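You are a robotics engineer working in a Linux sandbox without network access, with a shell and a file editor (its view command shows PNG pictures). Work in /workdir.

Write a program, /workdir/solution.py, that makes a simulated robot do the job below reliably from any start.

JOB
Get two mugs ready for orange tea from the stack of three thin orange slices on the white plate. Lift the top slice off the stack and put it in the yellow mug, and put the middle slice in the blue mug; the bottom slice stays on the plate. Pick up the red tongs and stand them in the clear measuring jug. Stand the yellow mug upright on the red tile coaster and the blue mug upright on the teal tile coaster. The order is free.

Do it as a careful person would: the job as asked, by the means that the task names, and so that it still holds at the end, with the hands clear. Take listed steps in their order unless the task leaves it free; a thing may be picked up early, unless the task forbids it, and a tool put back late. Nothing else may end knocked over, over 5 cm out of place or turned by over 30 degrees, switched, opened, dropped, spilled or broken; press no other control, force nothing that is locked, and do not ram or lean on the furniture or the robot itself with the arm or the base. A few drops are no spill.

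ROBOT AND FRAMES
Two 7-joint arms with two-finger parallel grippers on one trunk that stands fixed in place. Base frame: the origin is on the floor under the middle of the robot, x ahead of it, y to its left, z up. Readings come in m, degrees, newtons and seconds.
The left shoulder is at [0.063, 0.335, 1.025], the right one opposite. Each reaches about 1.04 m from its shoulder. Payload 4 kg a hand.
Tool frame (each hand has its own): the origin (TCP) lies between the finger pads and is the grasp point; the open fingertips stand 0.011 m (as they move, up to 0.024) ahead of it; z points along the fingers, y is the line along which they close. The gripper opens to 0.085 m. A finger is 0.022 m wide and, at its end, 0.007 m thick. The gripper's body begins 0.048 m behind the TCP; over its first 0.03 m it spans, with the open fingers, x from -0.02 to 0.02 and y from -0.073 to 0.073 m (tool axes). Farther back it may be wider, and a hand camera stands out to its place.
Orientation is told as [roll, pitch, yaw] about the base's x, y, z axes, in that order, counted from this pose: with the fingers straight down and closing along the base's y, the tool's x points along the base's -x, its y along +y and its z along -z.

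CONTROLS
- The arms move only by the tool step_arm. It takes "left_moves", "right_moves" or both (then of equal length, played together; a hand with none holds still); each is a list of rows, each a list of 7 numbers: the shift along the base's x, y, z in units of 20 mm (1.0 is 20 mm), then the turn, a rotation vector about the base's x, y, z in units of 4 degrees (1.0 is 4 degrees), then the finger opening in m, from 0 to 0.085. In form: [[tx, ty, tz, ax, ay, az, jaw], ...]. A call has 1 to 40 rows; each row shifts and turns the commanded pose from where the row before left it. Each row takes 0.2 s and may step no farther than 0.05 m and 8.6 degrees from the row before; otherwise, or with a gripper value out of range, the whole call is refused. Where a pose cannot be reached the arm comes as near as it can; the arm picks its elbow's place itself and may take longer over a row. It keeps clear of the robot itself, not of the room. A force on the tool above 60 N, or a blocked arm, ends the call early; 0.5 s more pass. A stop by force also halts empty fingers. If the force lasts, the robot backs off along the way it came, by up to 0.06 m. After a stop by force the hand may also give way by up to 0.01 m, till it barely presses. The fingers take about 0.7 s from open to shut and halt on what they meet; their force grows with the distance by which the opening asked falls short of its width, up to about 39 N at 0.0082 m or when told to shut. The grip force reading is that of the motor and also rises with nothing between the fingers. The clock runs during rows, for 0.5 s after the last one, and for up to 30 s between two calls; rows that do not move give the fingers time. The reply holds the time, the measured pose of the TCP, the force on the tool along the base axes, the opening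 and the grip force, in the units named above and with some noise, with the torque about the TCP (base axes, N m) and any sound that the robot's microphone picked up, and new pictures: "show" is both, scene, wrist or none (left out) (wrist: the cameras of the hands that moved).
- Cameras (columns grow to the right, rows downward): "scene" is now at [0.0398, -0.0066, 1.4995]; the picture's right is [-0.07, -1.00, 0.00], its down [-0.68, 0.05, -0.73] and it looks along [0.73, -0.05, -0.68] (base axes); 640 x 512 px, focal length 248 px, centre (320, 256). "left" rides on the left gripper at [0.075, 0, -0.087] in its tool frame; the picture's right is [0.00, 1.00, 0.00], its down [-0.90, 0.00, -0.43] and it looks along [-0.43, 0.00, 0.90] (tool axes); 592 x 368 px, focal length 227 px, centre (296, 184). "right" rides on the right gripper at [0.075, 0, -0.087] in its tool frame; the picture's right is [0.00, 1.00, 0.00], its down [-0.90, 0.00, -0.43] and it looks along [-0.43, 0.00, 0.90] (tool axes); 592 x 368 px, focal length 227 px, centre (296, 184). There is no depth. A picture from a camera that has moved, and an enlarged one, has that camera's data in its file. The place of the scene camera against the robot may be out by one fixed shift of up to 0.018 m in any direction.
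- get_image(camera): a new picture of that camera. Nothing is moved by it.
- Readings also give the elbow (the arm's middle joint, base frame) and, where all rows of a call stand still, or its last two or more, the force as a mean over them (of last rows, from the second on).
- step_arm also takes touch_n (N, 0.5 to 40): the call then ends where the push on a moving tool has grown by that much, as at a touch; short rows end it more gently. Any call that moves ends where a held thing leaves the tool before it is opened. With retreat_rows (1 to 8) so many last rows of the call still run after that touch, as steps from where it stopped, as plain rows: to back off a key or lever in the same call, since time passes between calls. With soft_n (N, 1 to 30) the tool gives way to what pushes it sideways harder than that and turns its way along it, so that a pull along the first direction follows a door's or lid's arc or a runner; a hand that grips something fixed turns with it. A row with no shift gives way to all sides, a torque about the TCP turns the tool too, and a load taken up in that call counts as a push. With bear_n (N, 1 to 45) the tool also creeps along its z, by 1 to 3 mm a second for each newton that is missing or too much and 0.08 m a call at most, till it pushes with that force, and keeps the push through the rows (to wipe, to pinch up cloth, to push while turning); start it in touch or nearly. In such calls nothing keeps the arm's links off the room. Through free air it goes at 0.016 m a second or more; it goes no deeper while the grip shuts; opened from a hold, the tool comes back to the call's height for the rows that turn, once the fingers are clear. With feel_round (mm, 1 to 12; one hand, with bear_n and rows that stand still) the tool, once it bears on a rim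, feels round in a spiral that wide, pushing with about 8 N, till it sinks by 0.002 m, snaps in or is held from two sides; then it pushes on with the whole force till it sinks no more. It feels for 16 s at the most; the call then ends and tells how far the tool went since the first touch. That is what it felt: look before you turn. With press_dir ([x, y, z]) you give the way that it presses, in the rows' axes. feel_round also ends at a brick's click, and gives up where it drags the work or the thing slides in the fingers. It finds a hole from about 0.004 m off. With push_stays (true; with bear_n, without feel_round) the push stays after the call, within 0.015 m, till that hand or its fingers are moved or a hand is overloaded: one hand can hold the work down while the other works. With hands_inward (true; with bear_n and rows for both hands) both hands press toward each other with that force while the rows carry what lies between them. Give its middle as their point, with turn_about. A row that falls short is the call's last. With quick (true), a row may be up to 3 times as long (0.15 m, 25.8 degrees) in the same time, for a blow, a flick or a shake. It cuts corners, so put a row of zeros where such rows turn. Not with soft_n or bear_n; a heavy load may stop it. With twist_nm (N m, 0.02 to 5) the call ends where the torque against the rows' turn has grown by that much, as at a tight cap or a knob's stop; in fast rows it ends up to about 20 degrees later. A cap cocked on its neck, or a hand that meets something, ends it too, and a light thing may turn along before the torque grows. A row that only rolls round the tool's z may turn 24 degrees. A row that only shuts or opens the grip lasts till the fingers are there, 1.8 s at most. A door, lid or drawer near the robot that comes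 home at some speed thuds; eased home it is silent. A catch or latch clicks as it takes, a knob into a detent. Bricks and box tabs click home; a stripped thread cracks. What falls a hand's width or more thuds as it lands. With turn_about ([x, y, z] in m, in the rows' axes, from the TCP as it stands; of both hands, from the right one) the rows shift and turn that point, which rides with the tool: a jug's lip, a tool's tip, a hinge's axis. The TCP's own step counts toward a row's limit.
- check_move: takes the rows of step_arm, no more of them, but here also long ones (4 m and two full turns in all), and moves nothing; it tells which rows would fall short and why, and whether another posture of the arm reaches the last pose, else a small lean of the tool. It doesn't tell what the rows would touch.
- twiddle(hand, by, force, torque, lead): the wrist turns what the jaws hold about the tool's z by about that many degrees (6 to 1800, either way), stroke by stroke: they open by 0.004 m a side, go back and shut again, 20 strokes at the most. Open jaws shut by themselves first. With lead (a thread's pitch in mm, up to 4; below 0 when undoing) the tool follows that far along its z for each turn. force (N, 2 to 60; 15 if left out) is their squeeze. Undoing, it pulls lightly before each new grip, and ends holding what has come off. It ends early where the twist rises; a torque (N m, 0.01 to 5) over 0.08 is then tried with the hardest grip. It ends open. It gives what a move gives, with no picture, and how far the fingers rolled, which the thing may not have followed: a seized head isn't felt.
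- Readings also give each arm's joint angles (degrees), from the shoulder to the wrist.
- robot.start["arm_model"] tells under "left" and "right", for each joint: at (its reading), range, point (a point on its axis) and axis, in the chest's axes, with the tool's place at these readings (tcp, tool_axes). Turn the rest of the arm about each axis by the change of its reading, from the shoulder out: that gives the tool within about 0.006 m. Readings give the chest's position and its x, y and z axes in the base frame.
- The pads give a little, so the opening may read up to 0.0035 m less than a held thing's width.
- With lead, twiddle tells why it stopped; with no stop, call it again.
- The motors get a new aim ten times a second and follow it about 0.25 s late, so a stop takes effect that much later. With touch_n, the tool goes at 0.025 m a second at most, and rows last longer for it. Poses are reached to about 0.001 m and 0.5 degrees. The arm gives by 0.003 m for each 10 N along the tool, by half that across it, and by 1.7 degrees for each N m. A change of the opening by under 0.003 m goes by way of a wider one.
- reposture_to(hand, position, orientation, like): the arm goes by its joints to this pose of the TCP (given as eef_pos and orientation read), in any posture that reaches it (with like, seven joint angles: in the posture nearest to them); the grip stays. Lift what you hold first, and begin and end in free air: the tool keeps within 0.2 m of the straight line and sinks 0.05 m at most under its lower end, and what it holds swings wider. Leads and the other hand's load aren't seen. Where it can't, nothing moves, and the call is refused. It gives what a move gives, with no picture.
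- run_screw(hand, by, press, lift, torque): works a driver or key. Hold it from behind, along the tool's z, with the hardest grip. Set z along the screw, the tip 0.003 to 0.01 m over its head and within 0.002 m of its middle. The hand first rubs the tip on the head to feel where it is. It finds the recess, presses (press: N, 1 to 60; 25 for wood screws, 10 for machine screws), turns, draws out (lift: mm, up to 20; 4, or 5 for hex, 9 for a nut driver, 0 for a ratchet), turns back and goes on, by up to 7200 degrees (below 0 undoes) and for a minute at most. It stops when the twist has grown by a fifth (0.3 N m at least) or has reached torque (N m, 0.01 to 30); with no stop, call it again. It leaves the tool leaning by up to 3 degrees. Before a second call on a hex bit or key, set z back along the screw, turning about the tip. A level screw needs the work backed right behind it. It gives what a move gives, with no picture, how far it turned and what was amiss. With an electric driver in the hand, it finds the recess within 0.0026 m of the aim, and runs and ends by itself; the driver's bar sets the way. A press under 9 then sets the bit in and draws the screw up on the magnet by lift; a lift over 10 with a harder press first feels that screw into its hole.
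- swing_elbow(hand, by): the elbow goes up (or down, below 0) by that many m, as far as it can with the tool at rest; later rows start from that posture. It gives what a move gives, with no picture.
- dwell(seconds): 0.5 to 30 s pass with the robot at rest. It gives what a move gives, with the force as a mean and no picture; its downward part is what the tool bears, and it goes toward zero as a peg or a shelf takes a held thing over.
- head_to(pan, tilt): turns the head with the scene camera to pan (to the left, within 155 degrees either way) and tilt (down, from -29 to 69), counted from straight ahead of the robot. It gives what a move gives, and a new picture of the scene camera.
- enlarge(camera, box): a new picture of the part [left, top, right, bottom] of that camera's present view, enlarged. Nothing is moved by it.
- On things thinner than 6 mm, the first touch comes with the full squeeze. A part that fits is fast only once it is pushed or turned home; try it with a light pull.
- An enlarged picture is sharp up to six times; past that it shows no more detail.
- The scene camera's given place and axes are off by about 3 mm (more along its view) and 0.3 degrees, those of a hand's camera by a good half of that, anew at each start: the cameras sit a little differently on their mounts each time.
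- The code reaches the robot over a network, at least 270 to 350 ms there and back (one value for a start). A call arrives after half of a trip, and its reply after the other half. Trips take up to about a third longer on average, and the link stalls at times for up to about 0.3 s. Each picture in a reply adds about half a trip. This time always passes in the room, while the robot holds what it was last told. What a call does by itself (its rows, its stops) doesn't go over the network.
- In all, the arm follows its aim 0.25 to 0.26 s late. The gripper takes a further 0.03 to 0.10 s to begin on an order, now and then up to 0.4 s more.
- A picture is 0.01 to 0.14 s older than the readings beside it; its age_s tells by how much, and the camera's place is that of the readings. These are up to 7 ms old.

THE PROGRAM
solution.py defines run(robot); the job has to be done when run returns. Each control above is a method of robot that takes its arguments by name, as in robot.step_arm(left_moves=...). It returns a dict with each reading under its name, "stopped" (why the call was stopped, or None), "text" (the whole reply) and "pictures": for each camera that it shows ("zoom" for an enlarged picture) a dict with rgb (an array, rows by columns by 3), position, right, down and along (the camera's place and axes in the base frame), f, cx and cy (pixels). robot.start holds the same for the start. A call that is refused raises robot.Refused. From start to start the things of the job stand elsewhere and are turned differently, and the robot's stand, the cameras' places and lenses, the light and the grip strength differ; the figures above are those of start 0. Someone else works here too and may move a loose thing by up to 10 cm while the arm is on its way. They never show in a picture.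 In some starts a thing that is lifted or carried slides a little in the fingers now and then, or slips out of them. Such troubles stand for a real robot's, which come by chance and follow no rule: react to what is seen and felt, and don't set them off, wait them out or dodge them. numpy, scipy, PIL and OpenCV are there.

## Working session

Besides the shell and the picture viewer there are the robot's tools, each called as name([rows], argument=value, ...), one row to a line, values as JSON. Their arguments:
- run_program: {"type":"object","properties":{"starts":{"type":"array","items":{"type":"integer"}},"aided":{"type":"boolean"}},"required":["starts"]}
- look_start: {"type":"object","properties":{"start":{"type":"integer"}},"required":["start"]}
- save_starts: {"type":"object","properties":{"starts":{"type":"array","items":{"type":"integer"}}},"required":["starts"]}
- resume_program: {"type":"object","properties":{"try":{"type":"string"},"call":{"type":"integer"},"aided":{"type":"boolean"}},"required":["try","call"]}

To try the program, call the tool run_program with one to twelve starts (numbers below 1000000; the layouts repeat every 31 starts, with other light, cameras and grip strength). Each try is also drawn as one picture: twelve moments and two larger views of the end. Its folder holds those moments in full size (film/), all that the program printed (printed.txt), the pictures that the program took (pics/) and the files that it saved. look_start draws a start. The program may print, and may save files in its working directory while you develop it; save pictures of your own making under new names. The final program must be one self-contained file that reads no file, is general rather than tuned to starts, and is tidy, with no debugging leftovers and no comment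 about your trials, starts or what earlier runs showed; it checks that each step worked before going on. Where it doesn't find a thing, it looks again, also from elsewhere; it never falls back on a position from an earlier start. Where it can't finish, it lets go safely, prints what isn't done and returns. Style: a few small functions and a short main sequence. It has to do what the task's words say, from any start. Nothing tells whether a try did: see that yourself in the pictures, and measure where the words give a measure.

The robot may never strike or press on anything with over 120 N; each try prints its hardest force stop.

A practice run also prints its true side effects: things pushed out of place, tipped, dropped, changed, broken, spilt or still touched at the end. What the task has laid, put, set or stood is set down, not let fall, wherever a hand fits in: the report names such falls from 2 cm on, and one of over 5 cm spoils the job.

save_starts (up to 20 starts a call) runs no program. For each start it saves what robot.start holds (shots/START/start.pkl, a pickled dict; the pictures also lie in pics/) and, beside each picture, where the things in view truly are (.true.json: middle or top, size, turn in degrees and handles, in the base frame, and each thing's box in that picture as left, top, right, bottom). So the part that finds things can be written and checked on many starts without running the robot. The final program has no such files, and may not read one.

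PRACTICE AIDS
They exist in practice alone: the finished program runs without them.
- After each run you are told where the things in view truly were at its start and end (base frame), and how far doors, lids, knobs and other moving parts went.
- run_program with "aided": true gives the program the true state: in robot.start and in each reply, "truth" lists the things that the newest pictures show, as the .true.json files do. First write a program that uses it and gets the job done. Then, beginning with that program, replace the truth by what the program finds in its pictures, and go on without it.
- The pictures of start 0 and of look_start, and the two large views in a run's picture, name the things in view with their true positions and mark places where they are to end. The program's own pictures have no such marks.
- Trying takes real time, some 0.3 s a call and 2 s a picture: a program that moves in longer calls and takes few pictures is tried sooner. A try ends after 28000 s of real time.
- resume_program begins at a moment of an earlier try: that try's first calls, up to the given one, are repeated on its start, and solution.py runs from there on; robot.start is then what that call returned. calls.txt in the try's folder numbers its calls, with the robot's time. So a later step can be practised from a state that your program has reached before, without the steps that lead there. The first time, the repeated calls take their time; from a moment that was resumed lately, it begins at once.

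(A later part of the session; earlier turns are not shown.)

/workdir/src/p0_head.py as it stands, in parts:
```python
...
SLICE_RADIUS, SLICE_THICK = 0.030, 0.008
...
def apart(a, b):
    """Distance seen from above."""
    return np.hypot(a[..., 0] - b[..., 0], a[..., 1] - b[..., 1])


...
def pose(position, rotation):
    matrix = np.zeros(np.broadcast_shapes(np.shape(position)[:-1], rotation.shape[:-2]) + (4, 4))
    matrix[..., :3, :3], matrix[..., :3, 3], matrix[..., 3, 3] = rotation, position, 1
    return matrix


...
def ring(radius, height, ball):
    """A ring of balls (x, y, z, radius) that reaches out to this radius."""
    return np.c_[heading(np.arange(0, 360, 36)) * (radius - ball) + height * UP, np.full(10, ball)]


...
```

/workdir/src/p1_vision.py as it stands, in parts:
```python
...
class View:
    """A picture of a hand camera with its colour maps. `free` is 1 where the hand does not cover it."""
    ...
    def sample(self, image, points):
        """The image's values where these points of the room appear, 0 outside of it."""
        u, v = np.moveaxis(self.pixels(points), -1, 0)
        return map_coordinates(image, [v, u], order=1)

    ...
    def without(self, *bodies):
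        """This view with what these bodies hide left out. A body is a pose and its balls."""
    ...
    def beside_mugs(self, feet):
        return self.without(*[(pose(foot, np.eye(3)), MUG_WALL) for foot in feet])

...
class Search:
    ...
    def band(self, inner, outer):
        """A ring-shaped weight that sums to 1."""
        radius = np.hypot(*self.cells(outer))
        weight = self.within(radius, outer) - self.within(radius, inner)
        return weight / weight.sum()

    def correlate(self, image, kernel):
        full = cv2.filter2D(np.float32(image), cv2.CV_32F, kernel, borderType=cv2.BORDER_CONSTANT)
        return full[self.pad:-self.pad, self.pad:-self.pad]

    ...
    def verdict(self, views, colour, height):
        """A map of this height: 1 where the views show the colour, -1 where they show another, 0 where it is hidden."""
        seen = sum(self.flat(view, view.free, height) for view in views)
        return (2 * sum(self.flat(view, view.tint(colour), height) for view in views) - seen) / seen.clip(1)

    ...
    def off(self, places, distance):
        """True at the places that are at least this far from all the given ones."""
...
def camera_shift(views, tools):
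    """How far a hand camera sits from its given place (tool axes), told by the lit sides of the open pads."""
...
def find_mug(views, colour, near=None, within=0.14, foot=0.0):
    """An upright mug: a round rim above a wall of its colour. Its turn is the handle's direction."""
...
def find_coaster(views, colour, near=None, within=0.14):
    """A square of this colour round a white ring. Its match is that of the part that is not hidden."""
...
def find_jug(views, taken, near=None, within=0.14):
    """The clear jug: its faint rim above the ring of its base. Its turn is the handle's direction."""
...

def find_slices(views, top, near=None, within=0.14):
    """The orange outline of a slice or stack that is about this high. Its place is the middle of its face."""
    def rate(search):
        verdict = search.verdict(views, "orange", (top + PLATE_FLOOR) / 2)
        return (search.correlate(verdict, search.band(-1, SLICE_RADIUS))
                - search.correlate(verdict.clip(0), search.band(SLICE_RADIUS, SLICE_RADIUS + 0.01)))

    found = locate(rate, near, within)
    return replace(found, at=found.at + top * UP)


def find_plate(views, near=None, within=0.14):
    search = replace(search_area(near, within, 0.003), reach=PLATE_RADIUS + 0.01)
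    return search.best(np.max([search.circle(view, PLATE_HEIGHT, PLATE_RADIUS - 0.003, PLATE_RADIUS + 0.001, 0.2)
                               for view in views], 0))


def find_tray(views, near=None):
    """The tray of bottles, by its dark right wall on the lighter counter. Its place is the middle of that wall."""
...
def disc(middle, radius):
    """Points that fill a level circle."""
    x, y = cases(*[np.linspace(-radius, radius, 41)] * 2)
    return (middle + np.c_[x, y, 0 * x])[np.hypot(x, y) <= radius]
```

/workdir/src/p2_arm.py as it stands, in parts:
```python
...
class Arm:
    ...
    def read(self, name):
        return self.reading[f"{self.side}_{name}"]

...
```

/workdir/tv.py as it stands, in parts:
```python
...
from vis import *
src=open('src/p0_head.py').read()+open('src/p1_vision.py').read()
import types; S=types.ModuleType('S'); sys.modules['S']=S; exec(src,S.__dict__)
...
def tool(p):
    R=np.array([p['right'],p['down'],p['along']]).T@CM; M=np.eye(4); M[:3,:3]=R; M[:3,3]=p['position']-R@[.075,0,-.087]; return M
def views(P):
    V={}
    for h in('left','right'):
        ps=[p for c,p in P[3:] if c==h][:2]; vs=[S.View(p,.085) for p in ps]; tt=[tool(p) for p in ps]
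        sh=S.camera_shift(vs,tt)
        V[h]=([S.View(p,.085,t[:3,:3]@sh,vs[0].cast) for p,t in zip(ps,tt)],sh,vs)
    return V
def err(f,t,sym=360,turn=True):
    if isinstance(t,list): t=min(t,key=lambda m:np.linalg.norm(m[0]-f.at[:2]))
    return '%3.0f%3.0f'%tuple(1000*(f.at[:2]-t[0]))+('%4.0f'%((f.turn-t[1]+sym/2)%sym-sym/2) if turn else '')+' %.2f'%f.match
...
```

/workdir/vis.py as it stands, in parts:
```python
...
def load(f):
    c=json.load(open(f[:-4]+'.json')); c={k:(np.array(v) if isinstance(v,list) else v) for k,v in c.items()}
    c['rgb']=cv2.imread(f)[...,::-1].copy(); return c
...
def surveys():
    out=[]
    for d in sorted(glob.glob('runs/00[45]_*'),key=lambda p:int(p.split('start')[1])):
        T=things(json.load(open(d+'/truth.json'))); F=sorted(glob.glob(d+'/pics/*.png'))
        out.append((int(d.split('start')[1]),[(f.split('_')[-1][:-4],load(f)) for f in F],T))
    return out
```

```bash
cd /workdir && python3 - <<'E'
def sub(p,a,b):
    s=open(p).read(); assert s.count(a)==1,(p,a,s.count(a)); open(p,'w').write(s.replace(a,b))
p='src/p1_vision.py'
sub(p,'''def find_slices(views, top, near=None, within=0.14):''','''def find_slices(views, top, taken, near=None, within=0.14):''')
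sub(p,'''        return (search.correlate(verdict, search.band(-1, SLICE_RADIUS))
                - search.correlate(verdict.clip(0), search.band(SLICE_RADIUS, SLICE_RADIUS + 0.01)))
''','''        around = search.correlate(verdict.clip(0), search.band(SLICE_RADIUS, SLICE_RADIUS + 0.01))
        return (search.correlate(verdict, search.band(-1, SLICE_RADIUS)) - around) * search.off(taken, 0.08)
''')
E
cat > tv2.py <<'E'
import sys,time,glob,re,os
from vis import *
from tv import S,tool,views,err
def run_views(d):
    cal={}
    for h in('left','right'):
        p=load([f for f in sorted(glob.glob(d+'/pics/*_%s.png'%h))][1]); v=S.View(p,.085); cal[h]=(S.camera_shift([v],[tool(p)]),v.cast)
    def mk(f,jaw=.085):
        if '/' not in f: f=d+'/pics/'+f+'.png'
        p=load(f); sh,cast=cal[f.split('_')[-1][:-4]]; return S.View(p,jaw,tool(p)[:3,:3]@sh,cast)
    return mk
def stackbody(top): return np.vstack([S.ring(.032,0,.002),S.ring(.032,S.PLATE_FLOOR-top,.002)])
if __name__=='__main__':
    for s,P,T in surveys():
        t=time.time(); V=views(P); vs=V['left'][0]+V['right'][0]
        tr=S.find_tray(vs); tp=[tr.at+(x,y,0) for x in(-.13,0,.13) for y in(.06,.15)]
        Y,B=S.find_mug(vs,'yellow'),S.find_mug(vs,'blue'); ft=[Y.at,B.at]; ws=[v.beside_mugs(ft) for v in vs]
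        sl=S.find_slices(ws,.029,tp); R,Te=S.find_coaster(ws,'red'),S.find_coaster(ws,'teal'); pl=S.find_plate(vs,sl.at)
        st=S.find_slices([v.without((S.pose(sl.at,np.eye(3)),stackbody(.029))) for v in ws],.02,tp)
        tk=ft+[sl.at,pl.at,R.at,Te.at]+tp; J=S.find_jug(vs,tk); J2=S.find_jug(vs,tk+[J.at])
        print('%2d'%s,'|s',err(sl,T['slice'],turn=0),[ '%.2f'%S.find_slices([v],.029,(),sl.at,.004).match for v in ws],'stray %.2f'%st.match,np.round(st.at[:2],2),'jug %.2f next %.2f'%(J.match,J2.match),np.round(J.at[:2],2),np.round(J2.at[:2],2),np.round(tr.at[:2],2),flush=True)
E
python3 tv2.py; cat > /tmp/t.py <<'E'
from tv2 import *
mk=run_views('runs/007_start0')
P=np.array([.56,-.431,.904])
for names in (['043_right','046_right'],['061_right','063_right'],['049_right'],['067_right']):
    vs=[mk(n) for n in names]
    a=S.find_slices(vs,.029,(),P,.012); b=S.find_slices([v.without((S.pose(a.at,np.eye(3)),stackbody(.029))) for v in vs],.02,(),P)
    print(names,a,b)
for d,m in (('007_start2',[(.436,.063)]),('007_start9',[(.524,.268),(.794,.096),(.486,.023)]),('007_start4',[(.591,-.032),(.641,-.166)]),('007_start0',[(.472,.002),(.502,-.156)])):
    mk=run_views('runs/'+d)
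    for f in sorted(glob.glob('runs/'+d+'/pics/*t.png'))[2:60]:
        p=load(f)
        for xy in m:
            at=np.append(xy,.875); pts=S.disc(at+.014*S.UP,.024); eye=p['position']
            mouth=pts+(eye-pts)*(.076)/(eye-pts)[:,2:]; ok=S.apart(mouth,at)<.033
            if ok.mean()>.3:
                v=mk(f,.072); ok&=v.sample(v.free,pts)>.9
                if ok.mean()>.3: print(d,f[-13:],xy,'%.2f'%ok.mean(),'%.2f'%np.median(v.sample(v.colour['ruddy'],pts[ok])),'light %.1f'%np.exp(np.median(v.sample(v.light,pts[ok]))))
E
PYTHONPATH=. python3 /tmp/t.py
```

```text
 0 |s   4 -3 0.76 ['0.00', '0.00', '0.76', '0.00'] stray 0.00 [ 0.38 -0.47] jug 0.61 next 0.22 [0.51 0.22] [ 0.51 -0.36] [0.69 0.48]
 2 |s  -1 -0 0.69 ['0.65', '0.21', '0.87', '0.08'] stray 0.00 [ 0.38 -0.48] jug 0.37 next 0.28 [0.45 0.38] [ 0.45 -0.14] [0.69 0.52]
 3 |s   1 -3 0.76 ['0.11', '0.00', '0.88', '0.00'] stray 0.00 [0.38 0.46] jug 0.40 next 0.25 [0.45 0.39] [ 0.51 -0.32] [0.7  0.53]
 4 |s   1 -2 0.85 ['0.00', '0.00', '0.82', '0.86'] stray 0.32 [0.81 0.61] jug 0.61 next 0.19 [0.52 0.24] [ 0.45 -0.15] [0.71 0.38]
 5 |s  -1 -5 0.59 ['0.54', '0.09', '0.88', '0.13'] stray 0.00 [0.39 0.43] jug 0.59 next 0.31 [0.47 0.34] [ 0.45 -0.14] [0.7  0.52]
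 6 |s   3 -1 0.86 ['0.00', '0.00', '0.86', '0.00'] stray 0.40 [0.82 0.71] jug 0.72 next 0.23 [0.52 0.15] [ 0.51 -0.38] [0.7  0.47]
 7 |s   0 -2 0.85 ['0.00', '0.00', '0.85', '0.00'] stray 0.00 [ 0.39 -0.45] jug 0.48 next 0.28 [0.54 0.4 ] [ 0.54 -0.23] [0.7  0.53]
 8 |s   2 -3 0.91 ['0.00', '0.00', '0.91', '0.00'] stray 0.22 [0.82 0.66] jug 0.60 next 0.34 [0.46 0.17] [ 0.52 -0.2 ] [0.7  0.42]
 9 |s  -1 -0 0.77 ['0.78', '0.82', '0.87', '0.87'] stray 0.00 [0.42 0.48] jug 0.29 next 0.20 [0.47 0.42] [ 0.78 -0.01] [0.7  0.53]
10 |s   1 -4 0.87 ['0.00', '0.00', '0.87', '0.00'] stray 0.17 [0.82 0.66] jug 0.65 next 0.25 [0.5  0.25] [ 0.51 -0.4 ] [0.71 0.42]
11 |s   2 -3 0.73 ['0.60', '-0.01', '0.87', '0.36'] stray 0.45 [0.82 0.71] jug 0.54 next 0.31 [0.58 0.31] [ 0.59 -0.19] [0.7  0.48]
12 |s  -1  1 0.81 ['0.60', '0.00', '0.90', '0.08'] stray 0.45 [0.82 0.71] jug 0.38 next 0.33 [0.47 0.36] [ 0.45 -0.19] [0.7  0.48]
13 |s   0 -1 0.90 ['0.00', '0.00', '0.91', '0.00'] stray 0.25 [0.81 0.66] jug 0.64 next 0.29 [0.49 0.29] [ 0.46 -0.2 ] [0.69 0.42]
14 |s  -0 -2 0.62 ['0.16', '0.00', '0.78', '0.39'] stray 0.11 [0.82 0.66] jug 0.62 next 0.26 [0.64 0.28] [ 0.67 -0.33] [0.7  0.42]
15 |s   0 -2 0.77 ['0.82', '-0.01', '0.92', '0.77'] stray 0.00 [0.38 0.44] jug 0.42 next 0.29 [0.51 0.42] [0.8  0.53] [0.71 0.58]
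17 |s   2 -2 0.86 ['0.00', '0.00', '0.86', '0.00'] stray 0.48 [0.81 0.71] jug 0.62 next 0.23 [0.51 0.16] [ 0.51 -0.37] [0.7  0.47]Traceback (most recent call last):
  File "/tmp/t.py", line 1, in <module>
    from tv2 import *
  File "/workdir/tv2.py", line 2, in <module>
    from vis import *
  File "/workdir/vis.py", line 1, in <module>
    import numpy as np, cv2, json, glob, pickle
ModuleNotFoundError: No module named 'cv2'
```

```bash
cd /workdir && cp /tmp/t.py t4.py && python3 t4.py
```

```text
['043_right', '046_right'] Thing(at=array([ 0.5625, -0.4295,  0.904 ]), turn=0.0, match=0.7422999143600464) Thing(at=array([ 0.5695, -0.393 ,  0.895 ]), turn=0.0, match=0.20668210089206696)
['061_right', '063_right'] Thing(at=array([ 0.5625, -0.4295,  0.904 ]), turn=0.0, match=0.7313486337661743) Thing(at=array([ 0.5685, -0.3925,  0.895 ]), turn=0.0, match=0.26351165771484375)
['049_right'] Thing(at=array([ 0.56 , -0.431,  0.904]), turn=0.0, match=0.7337899208068848) Thing(at=array([ 0.564 , -0.3925,  0.895 ]), turn=0.0, match=0.2995958626270294)
['067_right'] Thing(at=array([ 0.561 , -0.4315,  0.904 ]), turn=0.0, match=0.7218565940856934) Thing(at=array([ 0.5625, -0.3935,  0.895 ]), turn=0.0, match=0.3277825713157654)
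007_start2 /006_left.png (0.436, 0.063) 0.53 0.00 light 42.6
007_start2 /031_left.png (0.436, 0.063) 0.53 0.01 light 38.3
007_start2 060_right.png (0.436, 0.063) 0.89 0.97 light 68.4
007_start2 063_right.png (0.436, 0.063) 0.99 0.68 light 21.8
007_start2 /068_left.png (0.436, 0.063) 0.56 0.89 light 26.8
007_start2 /085_left.png (0.436, 0.063) 0.56 0.87 light 24.1
007_start2 097_right.png (0.436, 0.063) 1.00 0.82 light 26.7
007_start2 /111_left.png (0.436, 0.063) 0.55 0.02 light 100.1
007_start2 /136_left.png (0.436, 0.063) 0.55 0.03 light 95.4
007_start2 /164_left.png (0.436, 0.063) 0.53 0.04 light 95.1
007_start2 /190_left.png (0.436, 0.063) 0.53 0.04 light 98.1
007_start2 /210_left.png (0.436, 0.063) 0.51 0.04 light 93.3
007_start2 /225_left.png (0.436, 0.063) 0.53 0.04 light 89.5
007_start9 /006_left.png (0.524, 0.268) 0.71 0.24 light 39.1
007_start9 /009_left.png (0.524, 0.268) 0.60 0.21 light 53.4
007_start9 /009_left.png (0.794, 0.096) 0.42 -0.24 light 189.0
007_start9 032_right.png (0.524, 0.268) 0.30 0.20 light 37.0
007_start9 035_right.png (0.524, 0.268) 1.00 0.76 light 47.6
007_start9 038_right.png (0.524, 0.268) 1.00 0.87 light 30.4
007_start9 /042_left.png (0.524, 0.268) 0.71 1.05 light 25.9
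007_start9 /045_left.png (0.524, 0.268) 0.69 1.13 light 31.1
007_start9 /045_left.png (0.794, 0.096) 0.42 -0.24 light 172.2
007_start9 /076_left.png (0.524, 0.268) 0.73 1.11 light 27.1
007_start9 /079_left.png (0.524, 0.268) 0.46 1.11 light 31.1
007_start9 /079_left.png (0.794, 0.096) 0.45 -0.25 light 180.7
007_start9 /109_left.png (0.524, 0.268) 0.72 1.09 light 26.8
007_start9 /111_left.png (0.524, 0.268) 0.40 1.23 light 30.9
007_start9 /111_left.png (0.794, 0.096) 0.45 -0.25 light 184.4
007_start9 /141_left.png (0.524, 0.268) 0.72 1.09 light 28.5
007_start9 /143_left.png (0.524, 0.268) 0.39 1.16 light 33.0
007_start9 /143_left.png (0.794, 0.096) 0.46 -0.25 light 191.3
007_start9 152_right.png (0.524, 0.268) 0.92 1.11 light 23.7
007_start9 /166_left.png (0.524, 0.268) 0.71 0.02 light 82.7
007_start9 /168_left.png (0.524, 0.268) 0.48 0.00 light 92.7
007_start9 /168_left.png (0.794, 0.096) 0.45 -0.23 light 182.2
007_start9 /177_left.png (0.524, 0.268) 0.45 0.02 light 92.8
007_start9 /179_left.png (0.486, 0.023) 1.00 -0.02 light 43.3
007_start9 185_right.png (0.486, 0.023) 1.00 0.01 light 42.2
007_start9 /189_left.png (0.524, 0.268) 0.71 0.02 light 86.4
007_start9 /191_left.png (0.524, 0.268) 0.48 0.00 light 94.8
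007_start9 /191_left.png (0.794, 0.096) 0.45 -0.23 light 187.5
007_start9 /200_left.png (0.524, 0.268) 0.45 0.01 light 97.9
007_start9 /202_left.png (0.486, 0.023) 1.00 -0.01 light 44.5
007_start9 208_right.png (0.486, 0.023) 1.00 0.02 light 37.4
007_start9 /212_left.png (0.524, 0.268) 0.71 0.01 light 93.5
007_start9 /214_left.png (0.524, 0.268) 0.44 -0.00 light 91.0
007_start9 /214_left.png (0.794, 0.096) 0.46 -0.23 light 181.5
007_start9 /223_left.png (0.524, 0.268) 0.45 0.01 light 101.5
007_start9 /225_left.png (0.486, 0.023) 1.00 -0.01 light 45.6
007_start4 015_right.png (0.641, -0.166) 1.00 -0.04 light 44.1
007_start4 032_right.png (0.591, -0.032) 1.00 0.26 light 43.9
007_start4 035_right.png (0.591, -0.032) 1.00 1.04 light 75.5
007_start4 038_right.png (0.591, -0.032) 1.00 1.28 light 37.8
007_start4 051_right.png (0.641, -0.166) 1.00 0.00 light 41.6
007_start4 068_right.png (0.641, -0.166) 0.70 0.05 light 47.7
007_start4 071_right.png (0.641, -0.166) 0.89 0.94 light 73.8
007_start4 074_right.png (0.641, -0.166) 0.99 0.52 light 34.5
007_start4 086_right.png (0.641, -0.166) 1.00 0.73 light 33.2
007_start4 089_right.png (0.641, -0.166) 0.53 0.90 light 28.7
007_start4 111_right.png (0.641, -0.166) 1.00 0.01 light 107.7
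007_start4 115_right.png (0.591, -0.032) 0.56 1.08 light 26.0
007_start4 137_right.png (0.641, -0.166) 1.00 0.00 light 107.6
007_start4 /143_left.png (0.591, -0.032) 0.86 -0.03 light 120.4
007_start4 148_right.png (0.591, -0.032) 0.90 -0.00 light 107.3
007_start4 148_right.png (0.641, -0.166) 0.38 0.01 light 99.6
007_start4 169_right.png (0.641, -0.166) 1.00 0.01 light 104.2
007_start4 /174_left.png (0.591, -0.032) 0.86 -0.03 light 119.2
007_start4 180_right.png (0.591, -0.032) 0.89 -0.00 light 94.5
007_start4 180_right.png (0.641, -0.166) 0.38 0.02 light 88.3
007_start4 /190_left.png (0.591, -0.032) 0.96 0.42 light 112.1
007_start4 /190_left.png (0.641, -0.166) 0.31 -0.01 light 108.6
007_start4 206_right.png (0.641, -0.166) 1.00 0.01 light 97.2
007_start4 /211_left.png (0.591, -0.032) 0.86 -0.03 light 107.3
007_start4 217_right.png (0.591, -0.032) 0.90 -0.00 light 105.3
007_start4 217_right.png (0.641, -0.166) 0.36 0.01 light 97.9
007_start0 013_right.png (0.502, -0.156) 0.70 -0.04 light 49.8
007_start0 043_right.png (0.502, -0.156) 0.69 -0.05 light 48.0
007_start0 061_right.png (0.502, -0.156) 0.70 -0.05 light 48.8
007_start0 078_right.png (0.502, -0.156) 0.70 -0.04 light 48.9
007_start0 084_right.png (0.472, 0.002) 1.00 0.14 light 45.9
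007_start0 104_right.png (0.502, -0.156) 0.71 -0.03 light 44.3
007_start0 /112_left.png (0.472, 0.002) 1.00 -0.01 light 117.1
007_start0 /112_left.png (0.502, -0.156) 0.47 -0.28 light 59.0
007_start0 118_right.png (0.472, 0.002) 1.00 0.03 light 97.4
007_start0 118_right.png (0.502, -0.156) 0.58 -0.17 light 48.0
007_start0 128_right.png (0.502, -0.156) 0.70 -0.04 light 47.9
007_start0 /137_left.png (0.472, 0.002) 1.00 0.00 light 100.7
007_start0 /137_left.png (0.502, -0.156) 0.46 -0.26 light 51.7
007_start0 142_right.png (0.472, 0.002) 1.00 0.03 light 102.0
007_start0 142_right.png (0.502, -0.156) 0.61 -0.18 light 50.7
007_start0 153_right.png (0.502, -0.156) 0.71 -0.03 light 45.4
007_start0 /161_left.png (0.472, 0.002) 1.00 -0.01 light 107.1
007_start0 /161_left.png (0.502, -0.156) 0.44 -0.28 light 55.6
007_start0 166_right.png (0.472, 0.002) 1.00 0.03 light 99.8
007_start0 166_right.png (0.502, -0.156) 0.59 -0.16 light 49.8
007_start0 /170_left.png (0.502, -0.156) 1.00 -0.03 light 53.0
007_start0 /177_left.png (0.502, -0.156) 1.00 0.02 light 44.9
007_start0 189_right.png (0.502, -0.156) 0.71 0.07 light 95.0
007_start0 /197_left.png (0.472, 0.002) 1.00 -0.00 light 112.8
007_start0 /197_left.png (0.502, -0.156) 0.46 0.05 light 119.8
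007_start0 202_right.png (0.472, 0.002) 1.00 0.04 light 99.0
007_start0 202_right.png (0.502, -0.156) 0.56 0.08 light 103.6
```

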